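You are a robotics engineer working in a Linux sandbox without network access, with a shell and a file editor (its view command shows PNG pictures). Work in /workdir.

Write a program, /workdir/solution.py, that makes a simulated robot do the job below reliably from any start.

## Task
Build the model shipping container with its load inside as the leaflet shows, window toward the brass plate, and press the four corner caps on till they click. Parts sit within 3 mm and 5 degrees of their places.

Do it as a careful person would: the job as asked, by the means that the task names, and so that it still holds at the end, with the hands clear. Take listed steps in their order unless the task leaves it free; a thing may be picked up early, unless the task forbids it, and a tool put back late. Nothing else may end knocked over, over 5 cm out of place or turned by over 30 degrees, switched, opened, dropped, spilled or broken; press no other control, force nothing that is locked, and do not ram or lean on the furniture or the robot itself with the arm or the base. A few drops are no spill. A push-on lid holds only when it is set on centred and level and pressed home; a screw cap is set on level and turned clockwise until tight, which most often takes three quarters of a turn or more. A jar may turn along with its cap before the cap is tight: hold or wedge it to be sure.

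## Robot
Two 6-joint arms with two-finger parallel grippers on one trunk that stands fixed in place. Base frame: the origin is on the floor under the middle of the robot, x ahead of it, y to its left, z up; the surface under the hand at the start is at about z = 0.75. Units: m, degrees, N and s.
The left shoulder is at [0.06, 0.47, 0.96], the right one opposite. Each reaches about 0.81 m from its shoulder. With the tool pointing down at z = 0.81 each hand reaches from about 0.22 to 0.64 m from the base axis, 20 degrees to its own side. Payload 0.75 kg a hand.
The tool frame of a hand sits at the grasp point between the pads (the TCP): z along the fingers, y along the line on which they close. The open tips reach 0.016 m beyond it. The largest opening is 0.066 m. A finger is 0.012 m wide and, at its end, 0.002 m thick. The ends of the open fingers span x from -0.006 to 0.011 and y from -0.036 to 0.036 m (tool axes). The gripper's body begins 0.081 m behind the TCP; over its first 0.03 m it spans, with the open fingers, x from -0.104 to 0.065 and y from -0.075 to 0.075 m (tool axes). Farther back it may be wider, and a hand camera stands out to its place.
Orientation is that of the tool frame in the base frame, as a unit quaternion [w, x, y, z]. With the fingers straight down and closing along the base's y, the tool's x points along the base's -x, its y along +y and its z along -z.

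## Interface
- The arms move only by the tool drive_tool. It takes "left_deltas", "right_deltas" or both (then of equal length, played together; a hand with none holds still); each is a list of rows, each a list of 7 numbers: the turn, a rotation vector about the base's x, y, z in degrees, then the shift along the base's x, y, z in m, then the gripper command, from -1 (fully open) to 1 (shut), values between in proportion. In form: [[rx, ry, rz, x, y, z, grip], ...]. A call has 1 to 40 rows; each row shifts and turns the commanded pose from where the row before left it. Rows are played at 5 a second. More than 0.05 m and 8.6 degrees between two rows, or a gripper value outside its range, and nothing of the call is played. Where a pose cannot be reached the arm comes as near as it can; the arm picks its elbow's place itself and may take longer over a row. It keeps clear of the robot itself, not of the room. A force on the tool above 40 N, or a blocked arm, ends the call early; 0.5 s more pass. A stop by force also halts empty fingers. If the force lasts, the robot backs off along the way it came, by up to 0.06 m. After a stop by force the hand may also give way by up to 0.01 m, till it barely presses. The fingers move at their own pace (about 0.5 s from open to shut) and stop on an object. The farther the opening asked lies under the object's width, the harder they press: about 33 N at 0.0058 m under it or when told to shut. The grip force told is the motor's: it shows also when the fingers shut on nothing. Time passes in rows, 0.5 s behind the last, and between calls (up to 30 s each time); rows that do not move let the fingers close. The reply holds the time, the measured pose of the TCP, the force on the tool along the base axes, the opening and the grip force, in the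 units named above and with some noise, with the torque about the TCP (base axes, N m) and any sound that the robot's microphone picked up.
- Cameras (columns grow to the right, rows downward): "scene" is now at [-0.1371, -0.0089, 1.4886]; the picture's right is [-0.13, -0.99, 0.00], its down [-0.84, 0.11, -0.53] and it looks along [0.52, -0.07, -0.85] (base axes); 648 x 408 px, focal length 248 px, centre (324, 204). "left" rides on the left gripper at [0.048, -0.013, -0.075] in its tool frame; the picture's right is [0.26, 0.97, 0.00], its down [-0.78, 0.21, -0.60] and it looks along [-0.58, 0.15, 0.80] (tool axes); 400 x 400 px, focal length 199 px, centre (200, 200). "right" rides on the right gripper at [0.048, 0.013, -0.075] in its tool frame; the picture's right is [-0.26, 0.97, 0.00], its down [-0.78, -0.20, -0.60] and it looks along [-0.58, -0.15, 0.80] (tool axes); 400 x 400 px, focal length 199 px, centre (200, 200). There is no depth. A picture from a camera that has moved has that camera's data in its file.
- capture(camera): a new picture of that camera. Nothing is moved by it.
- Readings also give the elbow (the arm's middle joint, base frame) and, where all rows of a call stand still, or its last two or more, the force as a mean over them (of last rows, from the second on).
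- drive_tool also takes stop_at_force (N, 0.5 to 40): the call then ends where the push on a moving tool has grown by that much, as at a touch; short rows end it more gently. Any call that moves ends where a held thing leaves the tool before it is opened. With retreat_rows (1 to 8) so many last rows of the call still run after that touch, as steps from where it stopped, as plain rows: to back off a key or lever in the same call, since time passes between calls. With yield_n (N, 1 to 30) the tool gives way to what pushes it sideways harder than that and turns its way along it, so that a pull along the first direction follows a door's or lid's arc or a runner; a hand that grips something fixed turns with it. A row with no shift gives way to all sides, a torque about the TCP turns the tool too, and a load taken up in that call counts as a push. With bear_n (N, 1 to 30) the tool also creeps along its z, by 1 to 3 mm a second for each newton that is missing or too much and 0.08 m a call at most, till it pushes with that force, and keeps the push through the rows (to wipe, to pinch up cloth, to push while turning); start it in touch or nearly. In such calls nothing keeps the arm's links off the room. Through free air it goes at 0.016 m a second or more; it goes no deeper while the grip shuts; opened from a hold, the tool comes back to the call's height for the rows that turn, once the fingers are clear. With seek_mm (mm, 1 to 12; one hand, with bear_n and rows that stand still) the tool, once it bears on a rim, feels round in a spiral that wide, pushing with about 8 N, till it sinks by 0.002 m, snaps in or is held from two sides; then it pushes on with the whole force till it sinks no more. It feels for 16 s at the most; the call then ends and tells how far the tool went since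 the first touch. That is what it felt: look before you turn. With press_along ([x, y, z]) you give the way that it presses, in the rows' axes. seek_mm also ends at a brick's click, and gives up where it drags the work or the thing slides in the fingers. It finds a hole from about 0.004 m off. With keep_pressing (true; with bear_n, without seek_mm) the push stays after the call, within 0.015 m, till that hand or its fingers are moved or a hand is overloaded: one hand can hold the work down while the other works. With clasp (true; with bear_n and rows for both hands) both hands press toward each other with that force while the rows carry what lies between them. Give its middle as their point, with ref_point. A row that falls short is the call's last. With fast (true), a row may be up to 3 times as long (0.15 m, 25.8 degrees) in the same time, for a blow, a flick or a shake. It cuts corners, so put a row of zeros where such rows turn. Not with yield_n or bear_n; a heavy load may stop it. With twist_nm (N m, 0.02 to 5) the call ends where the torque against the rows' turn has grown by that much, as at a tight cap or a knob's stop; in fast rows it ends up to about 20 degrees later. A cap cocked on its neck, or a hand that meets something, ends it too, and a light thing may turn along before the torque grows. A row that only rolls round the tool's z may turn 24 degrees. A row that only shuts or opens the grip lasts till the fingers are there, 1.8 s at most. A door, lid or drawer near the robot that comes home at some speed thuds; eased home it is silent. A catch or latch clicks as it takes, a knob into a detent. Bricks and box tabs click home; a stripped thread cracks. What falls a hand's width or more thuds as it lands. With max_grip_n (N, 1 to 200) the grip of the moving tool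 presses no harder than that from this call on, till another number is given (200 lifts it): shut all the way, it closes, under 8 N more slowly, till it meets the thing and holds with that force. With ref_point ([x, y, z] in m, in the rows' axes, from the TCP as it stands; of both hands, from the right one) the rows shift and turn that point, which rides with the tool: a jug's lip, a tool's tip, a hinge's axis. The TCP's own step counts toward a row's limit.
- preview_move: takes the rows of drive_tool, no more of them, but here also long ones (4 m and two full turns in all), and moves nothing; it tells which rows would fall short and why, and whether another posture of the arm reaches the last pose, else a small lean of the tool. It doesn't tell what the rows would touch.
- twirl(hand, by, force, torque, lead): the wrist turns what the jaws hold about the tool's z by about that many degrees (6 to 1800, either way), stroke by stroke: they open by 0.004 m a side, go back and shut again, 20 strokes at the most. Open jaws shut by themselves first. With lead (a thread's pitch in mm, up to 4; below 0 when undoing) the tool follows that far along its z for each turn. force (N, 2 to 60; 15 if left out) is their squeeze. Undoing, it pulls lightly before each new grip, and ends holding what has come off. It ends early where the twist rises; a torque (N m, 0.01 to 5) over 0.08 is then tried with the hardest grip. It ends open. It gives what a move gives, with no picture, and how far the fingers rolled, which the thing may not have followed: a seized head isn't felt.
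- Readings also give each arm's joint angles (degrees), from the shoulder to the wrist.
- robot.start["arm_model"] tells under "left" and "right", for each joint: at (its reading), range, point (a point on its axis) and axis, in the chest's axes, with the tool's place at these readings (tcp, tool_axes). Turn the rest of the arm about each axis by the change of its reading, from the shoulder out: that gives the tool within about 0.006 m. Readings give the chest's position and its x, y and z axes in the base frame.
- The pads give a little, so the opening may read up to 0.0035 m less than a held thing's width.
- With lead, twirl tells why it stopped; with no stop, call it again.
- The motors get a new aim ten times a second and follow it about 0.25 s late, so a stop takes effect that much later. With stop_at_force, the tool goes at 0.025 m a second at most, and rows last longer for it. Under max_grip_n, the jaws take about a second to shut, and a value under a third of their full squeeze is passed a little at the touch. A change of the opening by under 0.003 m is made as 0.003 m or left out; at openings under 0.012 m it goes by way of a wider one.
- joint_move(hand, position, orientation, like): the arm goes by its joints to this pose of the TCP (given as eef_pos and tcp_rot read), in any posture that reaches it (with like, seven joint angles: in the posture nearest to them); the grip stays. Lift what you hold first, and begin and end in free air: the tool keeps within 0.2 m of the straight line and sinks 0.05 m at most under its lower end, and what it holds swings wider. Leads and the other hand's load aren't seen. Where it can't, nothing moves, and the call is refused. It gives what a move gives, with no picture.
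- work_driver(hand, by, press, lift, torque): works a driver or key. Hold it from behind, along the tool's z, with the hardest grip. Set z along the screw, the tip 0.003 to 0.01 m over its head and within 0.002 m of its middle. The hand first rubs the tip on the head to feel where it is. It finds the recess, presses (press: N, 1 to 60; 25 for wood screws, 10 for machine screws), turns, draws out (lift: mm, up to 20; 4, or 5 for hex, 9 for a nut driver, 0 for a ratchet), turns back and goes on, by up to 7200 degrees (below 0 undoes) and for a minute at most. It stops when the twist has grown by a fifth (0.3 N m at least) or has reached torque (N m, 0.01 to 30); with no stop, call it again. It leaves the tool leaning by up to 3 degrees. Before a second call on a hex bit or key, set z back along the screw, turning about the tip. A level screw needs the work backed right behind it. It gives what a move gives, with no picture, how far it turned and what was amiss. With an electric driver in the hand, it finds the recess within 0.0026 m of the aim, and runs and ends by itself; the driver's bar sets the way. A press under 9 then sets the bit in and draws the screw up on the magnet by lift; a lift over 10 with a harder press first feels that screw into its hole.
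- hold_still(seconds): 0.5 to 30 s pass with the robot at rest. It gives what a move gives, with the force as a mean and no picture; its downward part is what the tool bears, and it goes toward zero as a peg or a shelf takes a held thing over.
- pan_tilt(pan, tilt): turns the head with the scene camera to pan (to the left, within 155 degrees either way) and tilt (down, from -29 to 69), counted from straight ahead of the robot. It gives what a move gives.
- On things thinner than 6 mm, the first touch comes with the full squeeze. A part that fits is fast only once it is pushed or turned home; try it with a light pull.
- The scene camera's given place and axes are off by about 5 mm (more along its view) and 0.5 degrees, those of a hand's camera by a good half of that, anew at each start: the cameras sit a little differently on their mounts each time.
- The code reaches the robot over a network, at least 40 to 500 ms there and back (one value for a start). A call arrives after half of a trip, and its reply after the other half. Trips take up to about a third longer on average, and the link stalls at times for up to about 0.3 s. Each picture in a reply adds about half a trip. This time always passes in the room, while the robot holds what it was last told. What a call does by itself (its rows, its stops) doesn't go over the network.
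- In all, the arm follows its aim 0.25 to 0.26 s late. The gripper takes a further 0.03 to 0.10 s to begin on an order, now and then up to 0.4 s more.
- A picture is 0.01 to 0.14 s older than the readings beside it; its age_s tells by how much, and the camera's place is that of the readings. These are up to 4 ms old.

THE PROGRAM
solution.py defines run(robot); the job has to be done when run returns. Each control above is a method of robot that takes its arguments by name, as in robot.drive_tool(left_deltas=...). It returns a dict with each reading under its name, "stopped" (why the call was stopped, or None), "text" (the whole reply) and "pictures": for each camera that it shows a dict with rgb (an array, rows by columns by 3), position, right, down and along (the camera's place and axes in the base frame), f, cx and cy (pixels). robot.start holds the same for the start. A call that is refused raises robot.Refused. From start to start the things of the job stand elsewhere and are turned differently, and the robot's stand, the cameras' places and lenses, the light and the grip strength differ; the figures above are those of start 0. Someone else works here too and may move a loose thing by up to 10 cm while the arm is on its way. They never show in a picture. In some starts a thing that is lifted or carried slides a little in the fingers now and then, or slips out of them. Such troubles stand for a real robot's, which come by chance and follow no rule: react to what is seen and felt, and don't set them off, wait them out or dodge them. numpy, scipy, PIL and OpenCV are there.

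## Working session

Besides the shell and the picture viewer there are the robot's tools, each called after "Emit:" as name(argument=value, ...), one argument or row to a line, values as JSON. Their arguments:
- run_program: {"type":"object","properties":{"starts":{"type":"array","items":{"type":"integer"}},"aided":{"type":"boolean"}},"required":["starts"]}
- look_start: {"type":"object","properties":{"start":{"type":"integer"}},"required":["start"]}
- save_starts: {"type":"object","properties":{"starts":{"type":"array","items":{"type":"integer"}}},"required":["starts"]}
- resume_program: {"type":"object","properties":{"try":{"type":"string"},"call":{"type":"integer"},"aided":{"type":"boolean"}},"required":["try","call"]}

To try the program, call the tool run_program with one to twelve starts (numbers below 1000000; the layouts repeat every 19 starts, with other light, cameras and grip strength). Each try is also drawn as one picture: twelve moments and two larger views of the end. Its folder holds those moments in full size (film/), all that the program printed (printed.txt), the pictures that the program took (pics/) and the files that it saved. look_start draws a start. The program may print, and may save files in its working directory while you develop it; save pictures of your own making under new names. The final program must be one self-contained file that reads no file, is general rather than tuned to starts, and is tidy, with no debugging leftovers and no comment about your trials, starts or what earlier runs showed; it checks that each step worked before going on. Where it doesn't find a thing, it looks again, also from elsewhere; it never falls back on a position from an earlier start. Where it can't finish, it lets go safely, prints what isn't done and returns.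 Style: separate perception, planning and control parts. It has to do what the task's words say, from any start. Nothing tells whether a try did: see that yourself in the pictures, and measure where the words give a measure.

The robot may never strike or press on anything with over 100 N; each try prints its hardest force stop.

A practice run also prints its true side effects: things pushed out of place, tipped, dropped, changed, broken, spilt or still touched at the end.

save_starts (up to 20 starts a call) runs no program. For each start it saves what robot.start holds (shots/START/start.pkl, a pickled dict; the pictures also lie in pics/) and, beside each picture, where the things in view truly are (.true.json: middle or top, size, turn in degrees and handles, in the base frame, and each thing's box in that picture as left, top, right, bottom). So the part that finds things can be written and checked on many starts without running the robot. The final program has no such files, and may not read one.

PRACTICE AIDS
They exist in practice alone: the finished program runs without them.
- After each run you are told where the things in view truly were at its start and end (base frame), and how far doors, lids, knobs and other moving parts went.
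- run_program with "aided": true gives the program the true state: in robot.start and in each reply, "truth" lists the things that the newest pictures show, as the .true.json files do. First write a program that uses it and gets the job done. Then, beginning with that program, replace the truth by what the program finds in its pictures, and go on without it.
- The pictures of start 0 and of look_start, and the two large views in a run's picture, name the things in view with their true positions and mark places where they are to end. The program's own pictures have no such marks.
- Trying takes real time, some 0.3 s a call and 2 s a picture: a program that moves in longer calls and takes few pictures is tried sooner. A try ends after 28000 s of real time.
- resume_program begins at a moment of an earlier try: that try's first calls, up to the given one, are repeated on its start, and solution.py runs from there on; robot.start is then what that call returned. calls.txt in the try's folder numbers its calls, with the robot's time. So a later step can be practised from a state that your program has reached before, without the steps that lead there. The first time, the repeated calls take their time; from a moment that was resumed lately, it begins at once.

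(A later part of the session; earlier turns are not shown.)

```bash
cd /workdir && cat src/60_sight.py src/65_find.py
```

```text
# How far a held thing may creep or slide, as twists about the middle of the pads.
CREEP = np.array([0.3 * DEG, 1 * DEG, 0.3 * DEG, 0.6 * MM, 0.2 * MM, 0.6 * MM])
SLIDE = np.array([0.5 * DEG, 10 * DEG, 0.5 * DEG, 4 * MM, 0.2 * MM, 4 * MM])


def share_fitting(traces):
    """The share of the traces' points that lie on edges of their pictures, and how many points there are."""
    fits, sizes = np.array([(0, 3)] + [(trace.fit, len(trace.points)) for trace in traces if trace]).T
    return fits @ sizes / sizes.sum(), sizes.sum()


class Sight:
    """Brings pictures into the belief."""

    GOOD, CLEAR = 0.45, 0.62

    def __init__(self, belief):
        self.belief, self.whites, self.bar = belief, {}, self.GOOD

    @contextlib.contextmanager
    def being_strict(self):
        self.bar = self.CLEAR
        yield
        self.bar = self.GOOD

    def picture(self, data, hand=None):
        if hand:
            camera = hand.camera
        else:
            camera = self.belief.enter(Frame(None, camera_pose(data)), spread(0.6, 0.6, 5, 8))
        picture = Picture(data, camera, hand)
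        tints = self.whites.setdefault(hand, [])
        if len(tints) < 5 and picture.table_tint() is not None:
            tints.append(picture.table_tint())
        picture.white = np.median(tints, 0) if tints else np.array([-0.05, -0.15, -0.5])
        return picture

    def place(self, picture):
        """Brings the pose of an earlier picture up to date with what is known of the arm."""
        hand = picture.hand
        picture.mask_fingers()
        picture.pose = hand.parent.pose_at(picture.joints) @ hand.camera.local if hand else picture.camera.pose

    def refine(self, thing, pictures):
        """Fits one thing to these pictures. Gives the share of its visible edges that they show."""
        return share_fitting([self.observe(picture, [thing]).get(thing) for picture in pictures])[0]

    def traces(self, picture, things):
        picture.pose = picture.camera.pose
        near = [thing for thing in things if picture.covers(thing.middle[None], thing.shape.radius)[0]]
        bodies = self.belief.bodies(picture.hand)
        traces = [Trace(picture, thing, bodies) for thing in near]
        traces = [trace for trace in traces if len(trace.points) >= 6]
        if traces:
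            mark_crowded(traces)
        return traces

    def blur_of(self, trace):
        """By how many pixels the trace may be off."""
        doubt = self.belief.doubt(trace.thing, trace.picture.camera)
        return np.sqrt(np.percentile(((trace.rows @ doubt) * trace.rows).sum(1), 85))

    def absorb(self, picture, things, hints=()):
        """Updates the belief by those of the things that fit the picture. Gives the traces of all."""
        belief, traces = self.belief, []
        saved = belief.save()

        def measure(step):
            picture.pose = picture.camera.pose
            if step == 0:
                traces[:] = self.traces(picture, things)
            return [trace.measure((3.0, 2.5, 2.0, 1.5, 1.5)[step]) for trace in traces]

        belief.update(picture.camera, measure, 5, hints)
        picture.pose = picture.camera.pose
        poor = [trace for trace in traces if trace.fit < self.bar]
        if poor or not traces:
            belief.restore(saved)
            rest = [trace.thing for trace in traces if trace not in poor]
            return poor + (self.absorb(picture, rest, hints) if rest else [])
        return traces

    def seek(self, trace):
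        """Searches as far around a thing as it is in doubt, and absorbs it. A wide search is made several times."""
        thing, picture, blur, outcomes = trace.thing, trace.picture, self.blur_of(trace), []
        root = 1.2 * root_of(self.belief.doubt(thing, picture.camera))
        while len(outcomes) < (1 if blur < 6 else 4) and all(fit < 0.9 for fit, _, _ in outcomes):
            with self.belief.trial():
                picture.pose = picture.camera.pose
                place = anneal([picture], thing.kind, thing.pose, root, blur / 1.5, 150 if blur < 6 else 500)[0]
                traces = self.absorb(picture, [thing], [(thing, twist_between(thing.pose, place))])
                outcomes.append((share_fitting(traces)[0], traces, self.belief.save()))
        _, traces, state = max(outcomes, key=lambda outcome: outcome[0])
        self.belief.restore(state)
        return traces

    def reconsider(self, thing, pictures, axes, shift, margin):
        """Fits a thing to the pictures where it is thought to be, or shifted along the axes if that is better.

        The shift is a pair of twists: how far it may have gone, and how well a search tells where to.
        A shift has to be better by the margin, and by more the less likely it is.
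        """
        belief, before, outcomes = self.belief, thing.local, []
        root = adjoint(inverse(thing.pose) @ axes) * shift[0]
        doubt = belief.doubt(thing, thing.parent) + root @ root.T
        for gone in False, True:
            with belief.trial():
                if gone:
                    place = anneal(pictures, thing.kind, thing.pose, root_of(doubt), 6, 400)[0]
                    belief.put(thing, thing.parent, place, np.zeros(6))
                    belief.loosen(thing, shift[1], axes)
                fit = self.refine(thing, pictures)
                worth = fit + merit(pictures, thing.kind, thing.pose[None], 1.6, 200)[0]
                step = twist_between(before, thing.local)
                worth -= gone * margin + 0.015 * step @ np.linalg.solve(doubt, step)
                outcomes.append((worth, fit, belief.save()))
        note("reconsider", thing.kind.name, len(pictures), *[np.array(outcome[:2]) for outcome in outcomes],
             step / spread(1, 1, 1, 1))
        _, fit, state = max(outcomes, key=lambda outcome: outcome[0])
        belief.restore(state)
        return fit

    def take_some(self, picture, traces):
        """Absorbs the largest of the things, and those that go with it. Gives which these were, and their traces."""
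        sure = [trace.thing for trace in traces if self.blur_of(trace) < 1.5]
        largest = max(traces, key=lambda trace: len(trace.points) * trace.thing.shape.radius)
        if largest.thing in sure:
            return sure, self.absorb(picture, sure)
        base = largest.thing.parent if isinstance(largest.thing.parent, Thing) else largest.thing
        group = [trace for trace in traces if base is trace.thing or (base is trace.thing.parent and trace.thing.sure)]
        things = [trace.thing for trace in group]
        if len(group) < 2 or any(thing in sure for thing in things):
            return [largest.thing], self.seek(largest)
        twist = align(group, base, root_of(self.belief.doubt(base, picture.camera)))
        return things, self.absorb(picture, things, [(base, twist)])

    def observe(self, picture, things=None):
        """Absorbs a picture. Gives the trace of each thing that should show in it."""
        hand, done = picture.hand, {}
        picture.mask_fingers()
        if hand:
            now = hand.parent.joints, hand.opening
            self.belief.read(hand, picture.joints, picture.opening)
        traces = self.traces(picture, self.belief.things if things is None else things)
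        while traces:
            taken, results = self.take_some(picture, traces)
            done.update({trace.thing: trace for trace in results})
            traces = self.traces(picture, [trace.thing for trace in traces if trace.thing not in taken])
        if hand:
            self.belief.read(hand, *now)
        return done


def camera_pose(data):
    axes = np.array([data["right"], data["down"], data["along"]], float).T
    return pose(data["position"], Rotation.from_matrix(axes).as_matrix())


# ======================================================================================
# Perception: finding the things
# ======================================================================================

def flat_poses(spots, yaws):
    """Level poses at each of the spots with each of the yaws."""
    poses = np.tile(np.eye(4), (len(spots), len(yaws), 1, 1))
    poses[:, :, :3, :3], poses[:, :, :3, 3] = about(2, np.asarray(yaws, float)), np.asarray(spots)[:, None]
    return poses.reshape(-1, 4, 4)


def ground(belief, points, skip=None):
    """The height of what lies under each point: the table, a board, the plinth or a broad part."""
    heights = np.full(len(points), TABLE)
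    for thing in belief.things:
        if thing.kind in (BOARD, PLINTH, PALLET, BIN, ROOF) and thing is not skip and thing.pose[2, 2] > 0.995:
            local = apply(inverse(thing.pose), points)[:, :2]
            for low, high in [] if isinstance(thing.parent, Hand) else thing.solid.boxes:
                if (high - low)[:2].max() > 10 * MM:
                    under = ((local >= low[:2]) & (local <= high[:2])).all(1)
                    heights = np.maximum(heights, under * (thing.pose[2, 3] + high[2]))
    return heights


def overlap(kind, place, other):
    """Which share of a thing at that place would lie inside the other thing."""
    distances = other.solid.distance(apply(inverse(other.pose) @ place, kind.bulk))
    return np.mean(distances < (other.kind in PARTS) * 1.5 * MM)


class Finder:
    """Searches whole pictures for things that are not yet known."""

    AREA = np.mgrid[0.16:0.72:0.005, -0.7:0.66:0.005, TABLE:TABLE + 1].reshape(3, -1).T
    FAINT = 1.1

    def __init__(self, sight):
        self.sight, self.belief, self.seats = sight, sight.belief, []

    def area(self, spots=None, radius=0.0):
        """The points of the table that are in reach, or those of them within the radius of one of the spots."""
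        area = self.AREA[(self.belief.table_room(self.AREA) > -10 * MM) & (self.AREA[:, 0] < 0.68)]
        return area if spots is None else area[cKDTree(spots[:, :2]).query(area[:, :2])[0] < radius]

    def votes(self, pictures, colour, points, radius):
        """How much the pictures show that colour at each point, where no known thing explains it."""
        total, weights = np.zeros(len(points)), np.full(len(points), 0.3)
        for picture in pictures:
            shown = np.flatnonzero(picture.covers(points, 0))
            values, seen = picture.lookup(picture.colour(colour), points[shown])
            weight = seen / norm(points[shown] - picture.pose[:3, 3], 1)
            for alike, share in (True, 0), (False, values / 100):
                claimed = np.zeros_like(picture.free)
                for thing in self.belief.things:
                    if thing.kind in PARTS and alike == (thing.kind.colour == colour) and picture.covers(
                            thing.middle[None], radius)[0]:
                        outline = cv2.convexHull(np.int32(picture.project(apply(thing.pose, thing.shape.corners))))
                        cv2.fillConvexPoly(claimed, outline.clip(-9000, 9000), 1)
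                weight = weight * np.where(picture.lookup(claimed, points[shown])[0], share, 1)
            total[shown] += weight * values / 100
            weights[shown] += weight
        return total / weights

    def outline_table(self, pictures):
        """Takes the table to be the least rectangle around the things on it and the pale surface that adjoins them."""
        rows = len(np.unique(self.AREA[:, 0]))
        pale = np.uint8(self.votes(pictures, "table", self.AREA, 0) > 0.55).reshape(rows, -1)
        distances = np.min([thing.solid.distance(apply(inverse(thing.pose), self.AREA))
                            for thing in self.belief.things], 0).reshape(rows, -1)
        surface = cv2.morphologyEx(pale, cv2.MORPH_OPEN, np.ones((3, 3))) | (distances < 5 * MM)
        labels = cv2.connectedComponents(surface | (distances < 20 * MM))[1]
        patch = self.AREA[np.flatnonzero(surface & np.isin(labels, labels[distances < 5 * MM])), :2]
        self.belief.table_sides = ConvexHull(cv2.boxPoints(cv2.minAreaRect(np.float32(patch)))).equations

    def plinth(self, picture):
        """The likeliest pose of the plinth in a picture, but for a half turn."""
        spots = np.mgrid[0.26:0.7:0.008, -0.34:0.29:0.008, TABLE:TABLE + 1].reshape(3, -1).T
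        poses, blur = flat_poses(spots, np.arange(0, 180, 6) * DEG), 6 if picture.hand else 2.5
        merits, tries = merit([picture], PLINTH, poses, blur), []
        for _ in range(4):
            start = poses[merits.argmax()]
            tries.append(anneal([picture], PLINTH, start, np.diag(spread(0, 3, 5, 0)), blur, 100))
            merits[norm(poses[:, :3, 3] - start[:3, 3], 1) < 15 * MM] = -1
        note("plinth", *[np.r_[worth, place[:2, 3], yaw_of(place) / DEG] for place, worth in tries])
        return max(tries, key=lambda item: item[1])[0]

    def wood_middle(self, scene, centre, side):
        """The middle of the wood that shows on one side of the centre."""
        ahead, aside, _ = (self.AREA - centre).T
        points = self.AREA[(np.abs(ahead) < 0.2) & (0.08 < aside * side) & (aside * side < 0.5)]
        weights = self.votes([scene], "wood", points, 0) ** 2 + 1e-3
        return weights @ points / weights.sum()

    def hints(self, scene, kind, count):
        """A few spots, well apart, where a picture of the whole table shows the colour of that kind."""
        spots, found = self.area(), []
        spots[:, 2] = ground(self.belief, spots) + min(kind.width, kind.height) / 2
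        votes = self.votes([scene], kind.colour, spots, kind.shape.radius)
        while len(found) < count and votes.max() > 0.3:
            found.append(spots[votes.argmax()])
            votes[norm(spots - found[-1], 1) < 80 * MM] = 0
        return np.reshape(found, (-1, 3))

    def guesses(self, pictures, kind, stance, area, count):
        """The likeliest poses in that stance within the area, well apart from each other."""
        radius, found = kind.shape.radius, []
        spots = np.c_[area[:, :2], ground(self.belief, area)]
        if kind in WALLS:
            spots[:, 2] = RACK_FLOOR if stance[2, 2] == 1 else (spots[:, 2] + TABLE) / 2
        elif kind is BOARD:
            spots[:, 2] = TABLE
        votes = self.votes(pictures, kind.cue[0], spots + apply(stance, Z * kind.cue[1]), radius)
        period = 2 * np.pi / kind.folds if kind.folds else 1e-3
        period = period if stance[2, 2] ** 2 > 0.5 else np.pi if kind.reversible or kind is CAP else 2 * np.pi
        yaws = np.linspace(0, period, int(period * min(radius, 0.12) / (7 * MM)) + 1, endpoint=False)
        likely = (votes > np.clip(0.7 * votes.max(initial=0), 0.05, 0.45)) | (kind is BOARD)
        poses = flat_poses(spots[likely], yaws) @ stance
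        merits = merit(pictures, kind, poses, 6 if kind is BOARD else 2.5)
        middles = poses[:, :3] @ np.r_[kind.shape.middle, 1]
        while len(found) < count and merits.max(initial=0) > 0.2:
            best = merits.argmax()
            clash = any(overlap(kind, poses[best], other) > 0.3 for other in self.belief.things)
            found += [] if clash else [poses[best]]
            merits[norm(middles - middles[best], 1) < (8 * MM if clash else min(0.6 * radius, 20 * MM))] = 0
        return found

    def variants(self, kind, place):
        """The pose, the other ways in which a cap may lie there, and one that leans on a board's edge if it is near."""
        middle = apply(place, kind.shape.middle)
        yaws = np.arange(4 if kind is CAP and place[2, 2] < 0.7 else 1) * np.pi / 4
        frames = [flat_pose(*middle, yaw) for yaw in yaws]
        for board in self.belief.all(BOARD):
            local = apply(inverse(board.pose), middle)[:2]
            beyond = np.abs(local) - BOARD.shape.high[:2]
            if -8 * MM < beyond.max() < kind.shape.radius < 50 * MM:
                outward = board.pose[:3, beyond.argmax()] * np.sign(local[beyond.argmax()])
                lifted = np.r_[middle[:2], TABLE + 8 * MM + kind.height / 2]
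                frames.append(pose(lifted, rot(np.cross(Z, outward) * 21 * DEG)))
        return [frame @ shifted(place, -middle) for frame in frames]

    def best_pictures(self, pictures, kind, place, count):
        points = apply(place, kind.sketches[60][0][:, 0])
        worth = [picture.shows(points).sum() / norm(place[:3, 3] - picture.pose[:3, 3]) for picture in pictures]
        return [pictures[index] for index in np.argsort(worth)[::-1][:count] if worth[index] > 0]

    def candidates(self, pictures, kind, area, count, askew):
        """Poses that fit the pictures, the best first and no two alike, each with its merit."""
        sigmas = spread(0, 2, 6, 0) if kind is BOARD else spread(1, 2, 4, 1) if kind in WALLS else spread(10, 5, 4, 3)
        stances = kind.stances + kind.leanings * askew
        guesses = [guess for stance in stances for guess in self.guesses(pictures, kind, stance, area, count)]
        tries, kept = [], []
        for guess in guesses + [seat.place for seat in self.seats if seat.kind is kind and not seat.part]:
            chosen = self.best_pictures(pictures, kind, guess, 8 if kind.shape.radius > 0.1 else 4)
            starts = [(start, sigmas, 50) for start in self.variants(kind, guess)]
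            starts += [(shifted(guess, Z * 5 * MM), spread(22, 15, 5, 6), 200)] * askew
            tries += [anneal(chosen, kind, start, about_middle(kind, doubt), 4, size)[0]
                      for start, doubt, size in starts if chosen]
        merits = merit(pictures, kind, np.array(tries).reshape(-1, 4, 4), 1.6, 200)
        for index in np.argsort(-merits):
            steps = [inverse(place) @ tries[index] for place, _ in kept]
            if not any(norm(apply(step, kind.shape.middle) - kind.shape.middle) < 2.5 * MM and step[2, 2] > 0.99
                       for step in steps):
                kept.append((tries[index], merits[index]))
        return kept

    def enter(self, pictures, kind, place, score):
        """Adds a thing to the belief and fits it to the pictures. A board's rim looks like a pallet on its side."""
        thing = self.belief.add(kind, place, spread(0.03, 1, 3, 0.3) if kind is BOARD else spread(2, 2, 1.5, 1.5))
        like_a_rim = kind is PALLET and abs(place[2, 2]) < 0.7
        thing.worth = score + self.sight.refine(thing, self.best_pictures(pictures, kind, place, 6)) - 0.15 * like_a_rim
        return thing

    def find(self, pictures, kind, wanted, area, askew=False):
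        """Adds up to so many things of that kind to the belief, and gives them; if askew, at any tilt."""
        for picture in pictures:
            self.sight.place(picture)
        rated, found, saved = [], [], self.belief.save()
        for place, score in self.candidates(pictures, kind, area, wanted + (9 if kind is BOARD else 3), askew):
            if len(rated) < 2 * wanted + 4 and self.is_free(kind, place):
                thing = self.enter(pictures, kind, place, score)
                rated.append((thing.worth - 0.08 * (abs(place[2, 2]) < 0.7 or place[2, 2] < 0), place, score))
                self.belief.restore(saved)
        for worth, place, score in sorted(rated, key=lambda item: -item[0]):
            if len(found) < wanted and worth > self.FAINT * (kind is not BOARD) and self.is_free(kind, place):
                found.append(self.enter(pictures, kind, place, score))
                self.settle(found[-1], pictures)
                note("found", kind.name, score, found[-1].worth - score, found[-1].middle, tilt_of(found[-1].pose) / DEG)
        return found

    def follow_boards(self, pictures):
        """Fits the boards anew, as they lie loose."""
        for picture in pictures:
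            self.sight.place(picture)
        for board in self.belief.all(BOARD) if pictures else []:
            self.sight.reconsider(board, pictures, board.pose, (spread(0, 2, 10, 0), spread(0.03, 0.5, 1.5, 0.3)), 0.03)

    def is_free(self, kind, place):
        return all(overlap(kind, place, other) < 0.3 for other in self.belief.things)

    def settle(self, thing, pictures):
        """Tells a thing's top from its bottom, and uses that one which is nearly level must rest flat."""
        kind, upended = thing.kind, pose(Z * thing.kind.height, rot(Y * np.pi))
        if kind is BOARD:
            return
        if thing.pose[2, 2] < 0 if kind.reversible else kind is CAP and self.hole_on_top(thing, pictures):
            self.belief.reframe(thing, upended)
        if not kind.folds and abs(thing.pose[2, 2]) < 0.7:
            self.belief.reframe(thing, turn(Z * np.arctan2(-thing.pose[2, 1], -thing.pose[2, 0])))
        floor = RACK_FLOOR if kind in WALLS else ground(self.belief, thing.middle[None], thing)[0]
        flat = shifted(kind.resting(levelled(thing.pose)), np.r_[thing.middle[:2], floor])
        turned, risen = norm(twist_between(thing.pose, flat)[:3]), abs((thing.pose - flat)[2, 3])
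        if turned < (12 if kind is CAP else 6) * DEG and risen < 4 * MM:
            self.belief.pin(thing, flat, spread(1.5 if kind in WALLS else 0.1, 1000, 1000, 0.3))

    @staticmethod
    def hole_on_top(cap, pictures):
        """Whether the dark spot of a cap's hole shows on the end that is taken for its top."""
        evidence = 0
        ring = np.array([rot(Z * angle)[:, 0] for angle in np.arange(6) * np.pi / 3])
        for picture in pictures:
            eye = apply(inverse(cap.pose), picture.pose[:3, 3])
            sign, end = (1, CAP.height * Z) if eye[2] > 0 else (-1, 0 * Z)
            points = apply(cap.pose, end + np.vstack([0 * Z, ring * MM, ring * 5.5 * MM]))
            reds, seen = picture.lookup(picture.smooth()[..., 0], points)
            if seen.all() and picture.hand:
                evidence += sign * (0.75 - reds[:7].min() / np.median(reds[7:])) * (eye[2] / (eye @ eye)) ** 4
        return evidence > 0

    @staticmethod
    def brass_side(plinth, picture):
        """How strongly a picture says that the brass plate is on the plinth's +y side rather than its -y side."""
        evidence = 0
        for side in -1, 1:
            face = np.array([(x, 66 * side, 6.6) for x in (-30, -15, 0, 15, 30, -115, -100, -85, 85, 100, 115)]) * MM
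            sight = apply(inverse(plinth.pose), picture.pose[:3, 3]) - face[2]
            tints, seen = picture.lookup(picture.tints(), apply(plinth.pose, face))
            pixels = 12 * MM * picture.focal * side * sight[1] / (sight @ sight)
            if pixels > 1.5 and seen[:5].sum() > 2 and seen[5:].sum() > 2:
                yellow = tints[:, 0] - tints[:, 1]
                contrast = np.median(yellow[:5][seen[:5] > 0]) - np.median(yellow[5:][seen[5:] > 0])
                evidence += side * np.clip(contrast - 0.3, -0.3, 0.6) * min(pixels, 5)
        return evidence
```

```bash
cd /workdir && cat src/70_space.py src/75_grasp.py
```

```text
# ======================================================================================
# Planning: free space and paths
# ======================================================================================

DOWN = np.diag([-1.0, 1.0, -1.0])
STAND = Fixture(Shape([block(250, 700, 830, 925, -70, 0)]), np.eye(4))
LEAFLET = Shape([block(60, 220, 0, 250, 280, 0)])


def hand_balls(hand, opening):
    """Balls (middle and radius) that fill the fingers and, with some room to spare, the gripper."""
    side, balls = hand.parent.chain.side, []
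    for z in (15, 11, 6, 0, -7, -15, -25, -36, -48, -62):
        low, high, thickness = (np.interp(-z, -FINGER[:, 0], FINGER[:, column]) for column in (1, 2, 3))
        radius = thickness / 2
        balls += [(x, sign * (opening / 2 / MM + radius), z, radius)
                  for x in np.linspace(low + 0.8 * radius, high - 0.8 * radius, 3) for sign in (-1, 1)]
    balls += [(2, y, -97, 25) for y in np.linspace(-58, 58, 7)]
    balls += [(0, 0, z, 45) for z in (-135, -175, -215)]
    balls += [(55, -15 * side, -84, 19), (45, 0, -105, 24), (-45, 0, -115, 24)]
    balls += [ball for sign in (-1, 1) for ball in ((-80, 8 * sign, -108, 27), (-96, 15 * sign, -93, 13))]
    return np.array(balls) * MM


def load_balls(thing):
    """Balls that fill a held thing's box, in the tool's frame."""
    low, high = thing.shape.low, thing.shape.high
    radius = np.clip((high - low).min() / 2, 6 * MM, 10 * MM)
    axes = [np.linspace(a + min(radius, (b - a) / 2) * 0.7, b - min(radius, (b - a) / 2) * 0.7,
                        int((b - a) / (1.8 * radius)) + 2) for a, b in zip(low, high)]
    points = apply(thing.local, np.array(list(itertools.product(*axes))))
    return np.c_[points, np.full(len(points), radius)]


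def lowest_points(tools, balls):
    return (tools[:, 2, :3] @ balls[:, :3].T + tools[:, 2, 3:] - balls[:, 3]).min(1)


def strain(joints, slack=0):
    """A cost that grows as joints near their limits or the arm is stretched; infinite beyond the slack."""
    room = (np.minimum(joints - JOINT_RANGE[0], JOINT_RANGE[1] - joints) + slack) / DEG
    cost = (np.maximum(1 - room / 14, 0) ** 2).sum(-1) + 1.5 * np.maximum(1 - room[..., 2] / 26, 0) ** 2
    return np.where((room > 0).all(-1), cost, np.inf)


class Space:
    """Where a hand can go. A load is carried low; an empty hand keeps above any thing that may have been moved."""

    FAR = 30 * MM
    TALLEST = 135 * MM

    def __init__(self, belief):
        self.belief, self.zones = belief, [STAND]

    def gaps(self, tools, balls, skip=(), hand=None):
        """For each tool pose, how near the balls come to anything, up to FAR; given a hand, to the other arm too."""
        if len(tools) > 600:
            return np.concatenate([self.gaps(some, balls, skip, hand) for some in np.array_split(tools, 2)])
        points = np.einsum("nij,bj->nbi", tools[:, :3, :3], balls[:, :3]) + tools[:, None, :3, 3]
        gaps = np.minimum(points[..., 2] - balls[:, 3] - TABLE, self.FAR)
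        extent = (norm(balls[:, :3], 1) + balls[:, 3]).max() + self.FAR
        for body in self.belief.bodies(hand) + self.zones:
            if body in skip or (hand and body is self.belief.held(hand)):
                continue
            back, solid = inverse(body.pose), body.solid
            near = np.flatnonzero(norm(apply(back, tools[:, :3, 3]) - solid.middle, 1) < solid.radius + extent)
            local = apply(back, points[near])
            outside = np.maximum(solid.low - local, local - solid.high).max(2)
            rows, columns = np.nonzero(outside - balls[:, 3] < gaps[near])
            gaps[near[rows], columns] = np.minimum(gaps[near[rows], columns],
                                                   solid.distance(local[rows, columns]) - balls[columns, 3])
        return gaps.min(1)

    def balls(self, hand):
        loads = [load_balls(thing) for thing in self.belief.things if thing.parent is hand]
        return np.vstack([hand_balls(hand, hand.opening)] + loads)

    @staticmethod
    def raised(hand, joints, rise):
        """The joints with the tool so much higher, drawn in toward the shoulder as far as that needs."""
        tool = shifted(hand.pose_at(joints), Z * rise)
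        inward = unit((hand.parent.chain.shoulder - tool[:3, 3]) * (1, 1, 0))
        options = hand.joints_for(np.array([shifted(tool, inward * step) for step in np.arange(0, 0.15, 0.005)]))
        return options[np.argmax(options[:, 2] >= min(joints[2], 36 * DEG))]

    def ways(self, hand, goal):
        """Lists of joint angles that lead to the goal: first the lowest and plainest, then some that back off."""
        start, balls = hand.parent.joints, self.balls(hand)
        ends = np.array([hand.pose_at(joints) for joints in (start, goal)])
        safe = TABLE + self.TALLEST + (ends[:, 2, 3] - lowest_points(ends, balls)).max()
        far = norm((ends[1] - ends[0])[:2, 3]) > 40 * MM and not self.belief.held(hand)
        lowest = max(ends[:, 2, 3].min(), safe * far)
        levels = np.unique([lowest, *(max(lowest, ends[:, 2, 3].max()) + np.array([0, 25, 50, 80, 120, 160]) * MM)])
        aside = Y * hand.parent.chain.side * 70 * MM
        backs = [[joints] + [hand.joints_for(shifted(end, step)) for step in (-60 * MM * end[:3, 2], aside)]
                 for joints, end in zip((start, goal), ends)]
        for last, first in itertools.product(backs[1], backs[0]):
            for level in levels:
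                rises = [(joints, level - hand.pose_at(joints)[2, 3]) for joints in (first, last)]
                lifts = [self.raised(hand, joints, rise) if rise > 5 * MM else joints for joints, rise in rises]
                yield np.array([start, first, *lifts, last, goal])

    def route(self, hand, goal):
        """Joint angles between which the arm can go straight from where it is to the goal."""
        balls, best = self.balls(hand), (-np.inf, None)
        for stops in self.ways(hand, goal):
            if np.isfinite(strain(stops[norm(stops - stops[0], 1) > 0], 4 * DEG)).all():
                path = np.vstack([np.linspace(a, b, int(np.abs(b - a) @ (50, 50, 40, 20, 20, 10)) + 2)
                                  for a, b in zip(stops, stops[1:])])
                tools = np.array([hand.pose_at(joints) for joints in path])
                gaps = self.gaps(tools, balls, hand=hand)
                gone = np.r_[0, np.cumsum(norm(np.diff(tools[:, :3, 3], axis=0), 1))]
                needed = np.minimum(gaps[0] + 0.15 * gone, gaps[-1] + 0.15 * (gone[-1] - gone)).clip(max=20 * MM)
                if gaps.min() > min(gaps[0], gaps[-1], 4 * MM) - 2 * MM:
                    best = max(best, ((gaps - needed).min(), stops[1:]), key=lambda item: item[0])
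            if best[0] > -2 * MM:
                break
        if best[1] is None:
            raise Trouble("the way is not free")
        return best[1]


class Viewer:
    """Chooses where to hold a hand's camera."""

    def __init__(self, space):
        self.space, self.belief = space, space.belief
        tilts = [np.eye(3)] + [rot(rot(Z * angle)[:, 0] * tilt * DEG)
                               for tilt in (20, 38, 55) for angle in np.arange(8) * np.pi / 4]
        self.turns = np.array([pose(matrix=tilt @ rot(Z * angle) @ DOWN)
                               for tilt in tilts for angle in np.arange(12) * np.pi / 6])

    def choose(self, sample, target, points, distances, earlier=(), facing=None, near=None, high=False):
        """The joints that best show the points, with the target at one of the distances ahead of the fingers.

        The sample is a picture of the hand's camera. A view is worth less the more it is like an earlier
        picture, the less it looks along the directions given as facing, and the farther the joints are from
        those given as near, or else from where they are. If high, the hand keeps above parts that are not known.
        """
        hand, balls = sample.hand, self.space.balls(sample.hand)
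        tools = np.vstack([pose(target) @ self.turns @ pose((0.29 * distance - 26 * MM, 0, -distance))
                           for distance in distances])
        joints = hand.joints_for(tools)
        near, weights = (hand.parent.joints, (1, 1, 1, 0.7, 0.7, 0.5)) if near is None else (near, (0, 0, 0, 2, 0, 3))
        costs = 0.15 * strain(joints) + 0.1 * np.abs(joints - near) @ weights
        apart = (tools - self.belief.other(hand).pose)[:, 1] @ (0, 0, -WRIST_TO_TOOL, 1) * hand.parent.chain.side
        fit = np.isfinite(costs) & (apart > 0.12) & (lowest_points(tools, balls) > TABLE + high * 155 * MM)
        tools, joints, costs = tools[fit], joints[fit], costs[fit]
        cameras = tools @ hand.camera.local
        rays = points - cameras[:, None, :3, 3]
        pixels = np.int32(sample.pixels(np.einsum("nji,npj->npi", cameras[:, :3, :3], rays))).clip(0, sample.size - 1)
        lengths = norm(rays, 2)
        worth = shrunk(sample.free, 15)[pixels[..., 1], pixels[..., 0]] * ((0.1 + min(distances)) / lengths).clip(max=1)
        if facing is not None:
            worth = worth * (0.25 + norm(rays @ np.transpose(facing), 2) / lengths)
        for picture in earlier:
            before = points - picture.pose[:3, 3]
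            alike = np.exp(((rays * before).sum(2) / lengths / norm(before, 1) - 1) / 0.12)
            worth = worth * (1 - picture.shows(points) * (0.35 + 0.5 * alike))
        order = np.argsort(costs - worth.mean(1) / worth.mean(1).max(initial=1e-6))[:600]
        order = order[self.space.gaps(tools[order], balls, hand=hand) > 28 * MM][:40]
        if not len(order):
            raise Trouble("there is no place to look from")
        for body in self.belief.bodies(hand):
            back = inverse(body.pose)
            if norm(apply(back, target) - body.shape.middle) < 0.2 + body.shape.radius:
                for index, eye in zip(order, apply(back, cameras[order, :3, 3])):
                    worth[index] *= ~body.solid.hides(eye, apply(back, points), -1.5 * MM)
        worth = worth[order].mean(1)
        return joints[order[np.argmin(costs[order] - worth / max(worth.max(), 1e-6))]]


# ======================================================================================
# Planning: grips, and how a part gets to its place
# ======================================================================================

class Grip:
    """A way to hold a part: closing along the y of a frame on it, leaning about that axis.

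    The frame lies between the middles of the pads, or aside from them, or nearer to the tips by what is shallow.
    """

    def __init__(self, frame, width, lean, shallow=0.0, aside=0.0):
        matrix = rot(Y * lean) @ DOWN
        self.frame, self.width = frame, width
        self.tool = frame @ pose(-matrix @ (PADS + (aside, 0, shallow)), matrix)
        self.cost = 2 * min(abs(lean) / (50 * DEG), 1) ** 2 + (shallow / (3.2 * MM)) ** 2 + abs(aside) / (4 * MM)


def grips_for(kind, upward, cramped):
    """The grips worth trying on a part whose axis points so much upward: across it, and if it lies, also endwise."""
    heights, leans = [kind.grip_height], np.arange(-42, 43, 7) if upward > 0.7 else np.arange(-174, 181, 6)
    if upward < -0.7:
        heights = [kind.height - kind.grip_height]
    if upward <= 0.7 and abs(heights[0] - kind.height / 2) > 4 * MM:
        heights.append(kind.height / 2)
    frames = [(pose(Z * height), kind.width) for height in heights]
    if abs(upward) <= 0.7 and kind.height < 52 * MM:
        frames += [(pose(kind.shape.middle, rot(X * sign * np.pi / 2)), kind.height) for sign in (-1, 1)]
    offsets = [(0, 0), (2.5, 0)] + [(1, -4.5), (1, 4.5), (10, 0)] * cramped
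    return [Grip(frame, width, lean * DEG, shallow * MM, aside * MM)
            for frame, width in frames for lean in leans for shallow, aside in offsets]


class Prod(Grip):
    """A way to hold the end of one finger squarely before the +y face of a post, the tool tipped away from it."""

    GAP, OPENING = 4 * MM, 14 * MM

    def __init__(self, lean, side):
        super().__init__(pose((0, POST.width / 2 + self.GAP, POST.grip_height)), 0, lean)
        self.end = pose((3 * MM, -side * (self.OPENING / 2 + 2.5 * MM), 16 * MM))
        matrix = rot(Y * lean) @ rot(X * -22 * DEG) @ DOWN * (side, side, 1)
        self.tool = self.frame @ pose(matrix=matrix) @ inverse(self.end)


class Station:
    """A pose where a part is taken up or put down, and the turns of the part that are all the same there.

    depth: how far the part slides in. play: how far it may be off, along its x and y, and still go in.
    guides: the seats whose parts make the recess or the slots for it.
    """

    def __init__(self, local, turns, depth=0.0, play=(2 * MM, 0.7 * MM), guides=()):
        self.local, self.turns, self.depth, self.play, self.guides = local, turns, depth, np.array(play), guides
        self.lift = max(depth, 8 * MM) + 16 * MM

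    @property
    def place(self):
        return self.local

    @property
    def home(self):
        return self.local

    @property
    def mouth(self):
        return shifted(self.place, Z * self.depth)


class Touch:
    """How a hand meets a part at a station: by which grip, with the part turned how, opened how wide."""

    def __init__(self, hand, grip, turn_about, opening, station):
        self.hand, self.grip, self.turn, self.opening, self.station = hand, grip, turn_about, opening, station

    def tool(self, place):
        return place @ self.turn @ self.grip.tool


def way_up(tools):
    """The direction nearest to straight up in which open fingers pass along a part."""
    up = Z - tools[..., :3, 1] * tools[..., 2:3, 1]
    return up / norm(up, -1)[..., None].clip(1e-6)


class Planner:
    """Finds grips that suit both ends of a move, by way of free spots if there is none.

    While it is cramped, it also allows grips that are tight, slanting or off the middle.
    """

    CLEAR = 40 * MM
    RELAY = 4.0

    def __init__(self, space):
        self.space, self.belief, self.cramped = space, space.belief, False

    def rate(self, hand, grips, station, skip, roughly=False):
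        """The cost of each of these equally wide grips at the station, with the best turn and opening for it."""
        tools = station.place @ station.turns[:, None] @ np.array([grip.tool for grip in grips])
        downward, level = (0.4, 0.9) if self.cramped else (0.55, 0.6)
        costs = np.where((tools[..., 2, 2] < -downward) & (np.abs(tools[..., 2, 1]) < level), 0.0, np.inf)
        open_ = np.isfinite(costs)
        tools, lifted = tools[open_], tools[open_]
        lifted[:, 2, 3] += station.lift
        joints = hand.joints_for(tools)
        cost = strain(joints) + strain(hand.joints_for(lifted)) + 0.1 * joints[:, 5] ** 2
        cost += 0.3 * (1 + tools[:, 2, 2]) + 3 * tools[:, 2, 1] ** 2
        cost += 4 * np.maximum(tools[:, 1, 2] * hand.parent.chain.side, 0) ** 2 * isinstance(station, Seat)
        openings = np.minimum(np.maximum(grips[0].width + np.array([14, 6]) * MM, (22 * MM, 14 * MM)), WIDEST)
        wide, left = np.zeros(len(tools), int), np.flatnonzero(np.isfinite(cost))
        steps = np.array([0] if roughly else [0, 0.2, 0.5, 1]) * max(station.lift, self.CLEAR)
        passing = np.repeat(tools[left, None], len(steps), 1)
        passing[..., :3, 3] += way_up(tools[left])[:, None] * steps[:, None]
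        extras = []
        for opening in openings[int(roughly or isinstance(station, Seat)):]:
            gaps = self.space.gaps(passing.reshape(-1, 4, 4), hand_balls(hand, opening), skip)
            gaps = gaps.reshape(-1, len(steps)).min(1)
            free = gaps > (-1 * MM if self.cramped else 1 * MM)
            extras.append(np.where(free, np.maximum(1 - gaps / (5 * MM), 0) * 1.5, np.inf))
        extras = np.array(extras) + np.array([0, 0.7])[:len(extras), None]
        cost[left] += extras.min(0)
        wide[left] = extras.argmin(0) + 2 - len(extras)
        costs[open_], widths = cost, np.zeros(costs.shape)
        widths[open_] = openings[wide]
        return costs.min(0), [Touch(hand, grips[index], station.turns[best], widths[best, index], station)
                              for index, best in enumerate(costs.argmin(0))]

    def table(self, thing, grips, station, roughly=False):
        """The costs and touches of all grips of both hands at a station."""
        rated = [self.rate(hand, list(alike), station, [thing], roughly) for hand in self.belief.hands.values()
                 for _, alike in itertools.groupby(grips, lambda grip: grip.width)]
        return np.concatenate([costs for costs, _ in rated]), [touch for _, touches in rated for touch in touches]

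    def spots(self, thing, handy):
        """Free level spots to put a part down, well apart from each other; if handy, a few near its own arm."""
        area = Finder.AREA[::7].copy()
        area[:, 2] = ground(self.belief, area, thing)
        reach = min(thing.shape.radius, 45 * MM) + 14 * MM
        ring = np.array([rot(Z * angle)[:, 0] * reach for angle in np.arange(8) * np.pi / 4])
        level = np.all([ground(self.belief, area + step, thing) == area[:, 2] for step in ring], 0)
        area = area[level & (self.belief.table_room(area) > reach + 25 * MM) & (area[:, 0] < 0.58)]
        room = np.full(len(area), 0.1)
        for body in self.belief.things + self.belief.fixtures:
            if body is not thing and getattr(body, "kind", None) is not BOARD:
                room = np.minimum(room, body.solid.distance(apply(inverse(body.pose), area + Z * 8 * MM)))
        chosen, far = [], np.abs(norm((area - Chain(side_of(thing)).shoulder)[:, :2], 1) - 0.38)
        for index in np.argsort(handy * 0.4 * far - room):
            if room[index] > reach and all(norm(area[index] - other) > 0.06 for other in chosen):
                chosen.append(area[index])
        return chosen[:4 if handy else 24]

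    def stopovers(self, thing, upward=1.0):
        """Stations on free spots, each with an extra cost. A part that is let go askew rights itself."""
        kind, tipping = thing.kind, np.arctan2(thing.kind.width, thing.kind.height)
        stances, turns, yaws = [(0, 3 * (kind in WALLS))], kind.turns, np.arange(0, 360 / (kind.folds or 360), 22.5)
        if upward <= 0.7 and kind not in WALLS:
            shares = np.array([-0.5, -0.25, 0, 0.25, 0.5])
            stances = [(share * tipping, abs(share)) for share in shares] + [(np.pi, 0)] * int(upward < -0.7)
            stances += [(sign * np.pi / 2 + share * (np.pi / 2 - tipping), abs(share))
                        for sign in (-1, 1) for share in (shares if upward < -0.7 else [0])]
            turns, yaws = kind.turns[np.abs(kind.turns[:, 1, 1]) > 0.999], np.arange(0, 180, 30)
        return [(Station(flat_pose(*spot, yaw * DEG) @ kind.resting(rot(Y * angle)), turns), 3 * extra)
                for spot in self.spots(thing, upward <= 0.7) for yaw in yaws for angle, extra in stances]

    def plan(self, thing, start, goal, variety):
        """The touches at both ends of the next move of a part toward the goal; cramped ones if need be.

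        The variety is how much chance adds to the costs, so that a move that failed is not merely repeated.
        """
        try:
            for self.cramped in False, True:
                touches = self.next_move(thing, start, goal, variety)
                if touches:
                    return touches
        finally:
            self.cramped = False
        raise Trouble(f"no grip brings the {thing.kind.name} to its place")

    def next_move(self, thing, start, goal, variety):
        """The cheapest way, direct or by up to three stopovers. From upright, a part always gets to its place."""
        grips = grips_for(thing.kind, start.place[2, 2], self.cramped)
        own = np.tile([grip.cost for grip in grips], 2) + RANDOM.uniform(0, variety, 2 * len(grips))
        (first, takes), (last, leaves) = self.table(thing, grips, start), self.table(thing, grips, goal)
        best = np.argmin(first + own + last)
        direct = (first + own + last)[best]
        worth_a_detour = direct > 1.5 * self.RELAY + variety and np.isfinite(first).any()
        stations, checked = self.stopovers(thing, start.place[2, 2]) if worth_a_detour else [], {}
        costs = np.array([self.table(thing, grips, station, True)[0] + extra for station, extra in stations])
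        righted = [start.place[2, 2] <= 0.7 < station.place[2, 2] for station, _ in stations]
        while stations:
            onward = np.minimum((costs + own + last).min(1), np.where(righted, self.RELAY, np.inf)) + self.RELAY
            for _ in range(2):
                onward = np.minimum(onward, (costs + own + (costs + onward[:, None]).min(0)).min(1) + self.RELAY)
            totals = first + own + costs + onward[:, None]
            index, choice = np.unravel_index(totals.argmin(), totals.shape)
            if totals.min() >= direct:
                break
            if index in checked:
                note("plan by a stopover", totals.min(), direct, checked[index][choice].station.place[:3, 2:].T)
                return takes[choice], checked[index][choice]
            exact, checked[index] = self.table(thing, grips, stations[index][0])
            costs[index] = exact + stations[index][1]
        note("plan direct", direct)
        return (takes[best], leaves[best]) if np.isfinite(direct) else None

    def best_turn(self, thing, station):
        """The turn in which the hand that holds a part best brings it to the station, or None if it cannot."""
        hand = thing.parent
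        places = np.array([shifted(station.place, Z * station.lift * share) for share in (0, 0.5, 1)])
        tools = places @ station.turns[:, None] @ inverse(thing.local)
        gaps = self.space.gaps(tools.reshape(-1, 4, 4), hand_balls(hand, hand.opening + 4 * MM), [thing])
        gaps = gaps.reshape(-1, 3).min(1)
        costs = strain(hand.joints_for(tools), 4 * DEG).max(1) + np.maximum(1 - gaps / (2 * MM), 0)
        costs += np.where(gaps > -2 * MM, 2.0 * (np.arange(len(gaps)) > 0), np.inf)
        return station.turns[costs.argmin()] if np.isfinite(costs.min()) else None

    def prod(self, seat):
        """The best touch for pushing on one of the outer faces of the post in a seat."""
        grips = [Prod(lean * DEG, side) for lean in range(-42, 43, 7) for side in (-1, 1)]
        outward = np.array([step for step in POST.turns if step[2, 2] > 0 and step[:3, 1] @ seat.local[:3, 3] > 0])
        costs, touches = self.table(seat.part, grips, Station(seat.home, outward))
        if np.isinf(costs).all():
            raise Trouble("no hand gets at the post")
        return touches[np.argmin(costs + [touch.grip.cost for touch in touches])]

    def anywhere(self, thing):
        """Stations to get rid of a held part: upright if that can be, and else the way it hangs in the fingers."""
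        yield from [] if thing.kind in WALLS else [station for station, _ in self.stopovers(thing)]
        hanging = thing.kind.resting(DOWN @ thing.local[:3, :3])
        for spot, yaw in itertools.product(self.spots(thing, True), (0, 45, -45)):
            yield Station(flat_pose(*spot, yaw * DEG) @ hanging, thing.kind.turns[:1])
```

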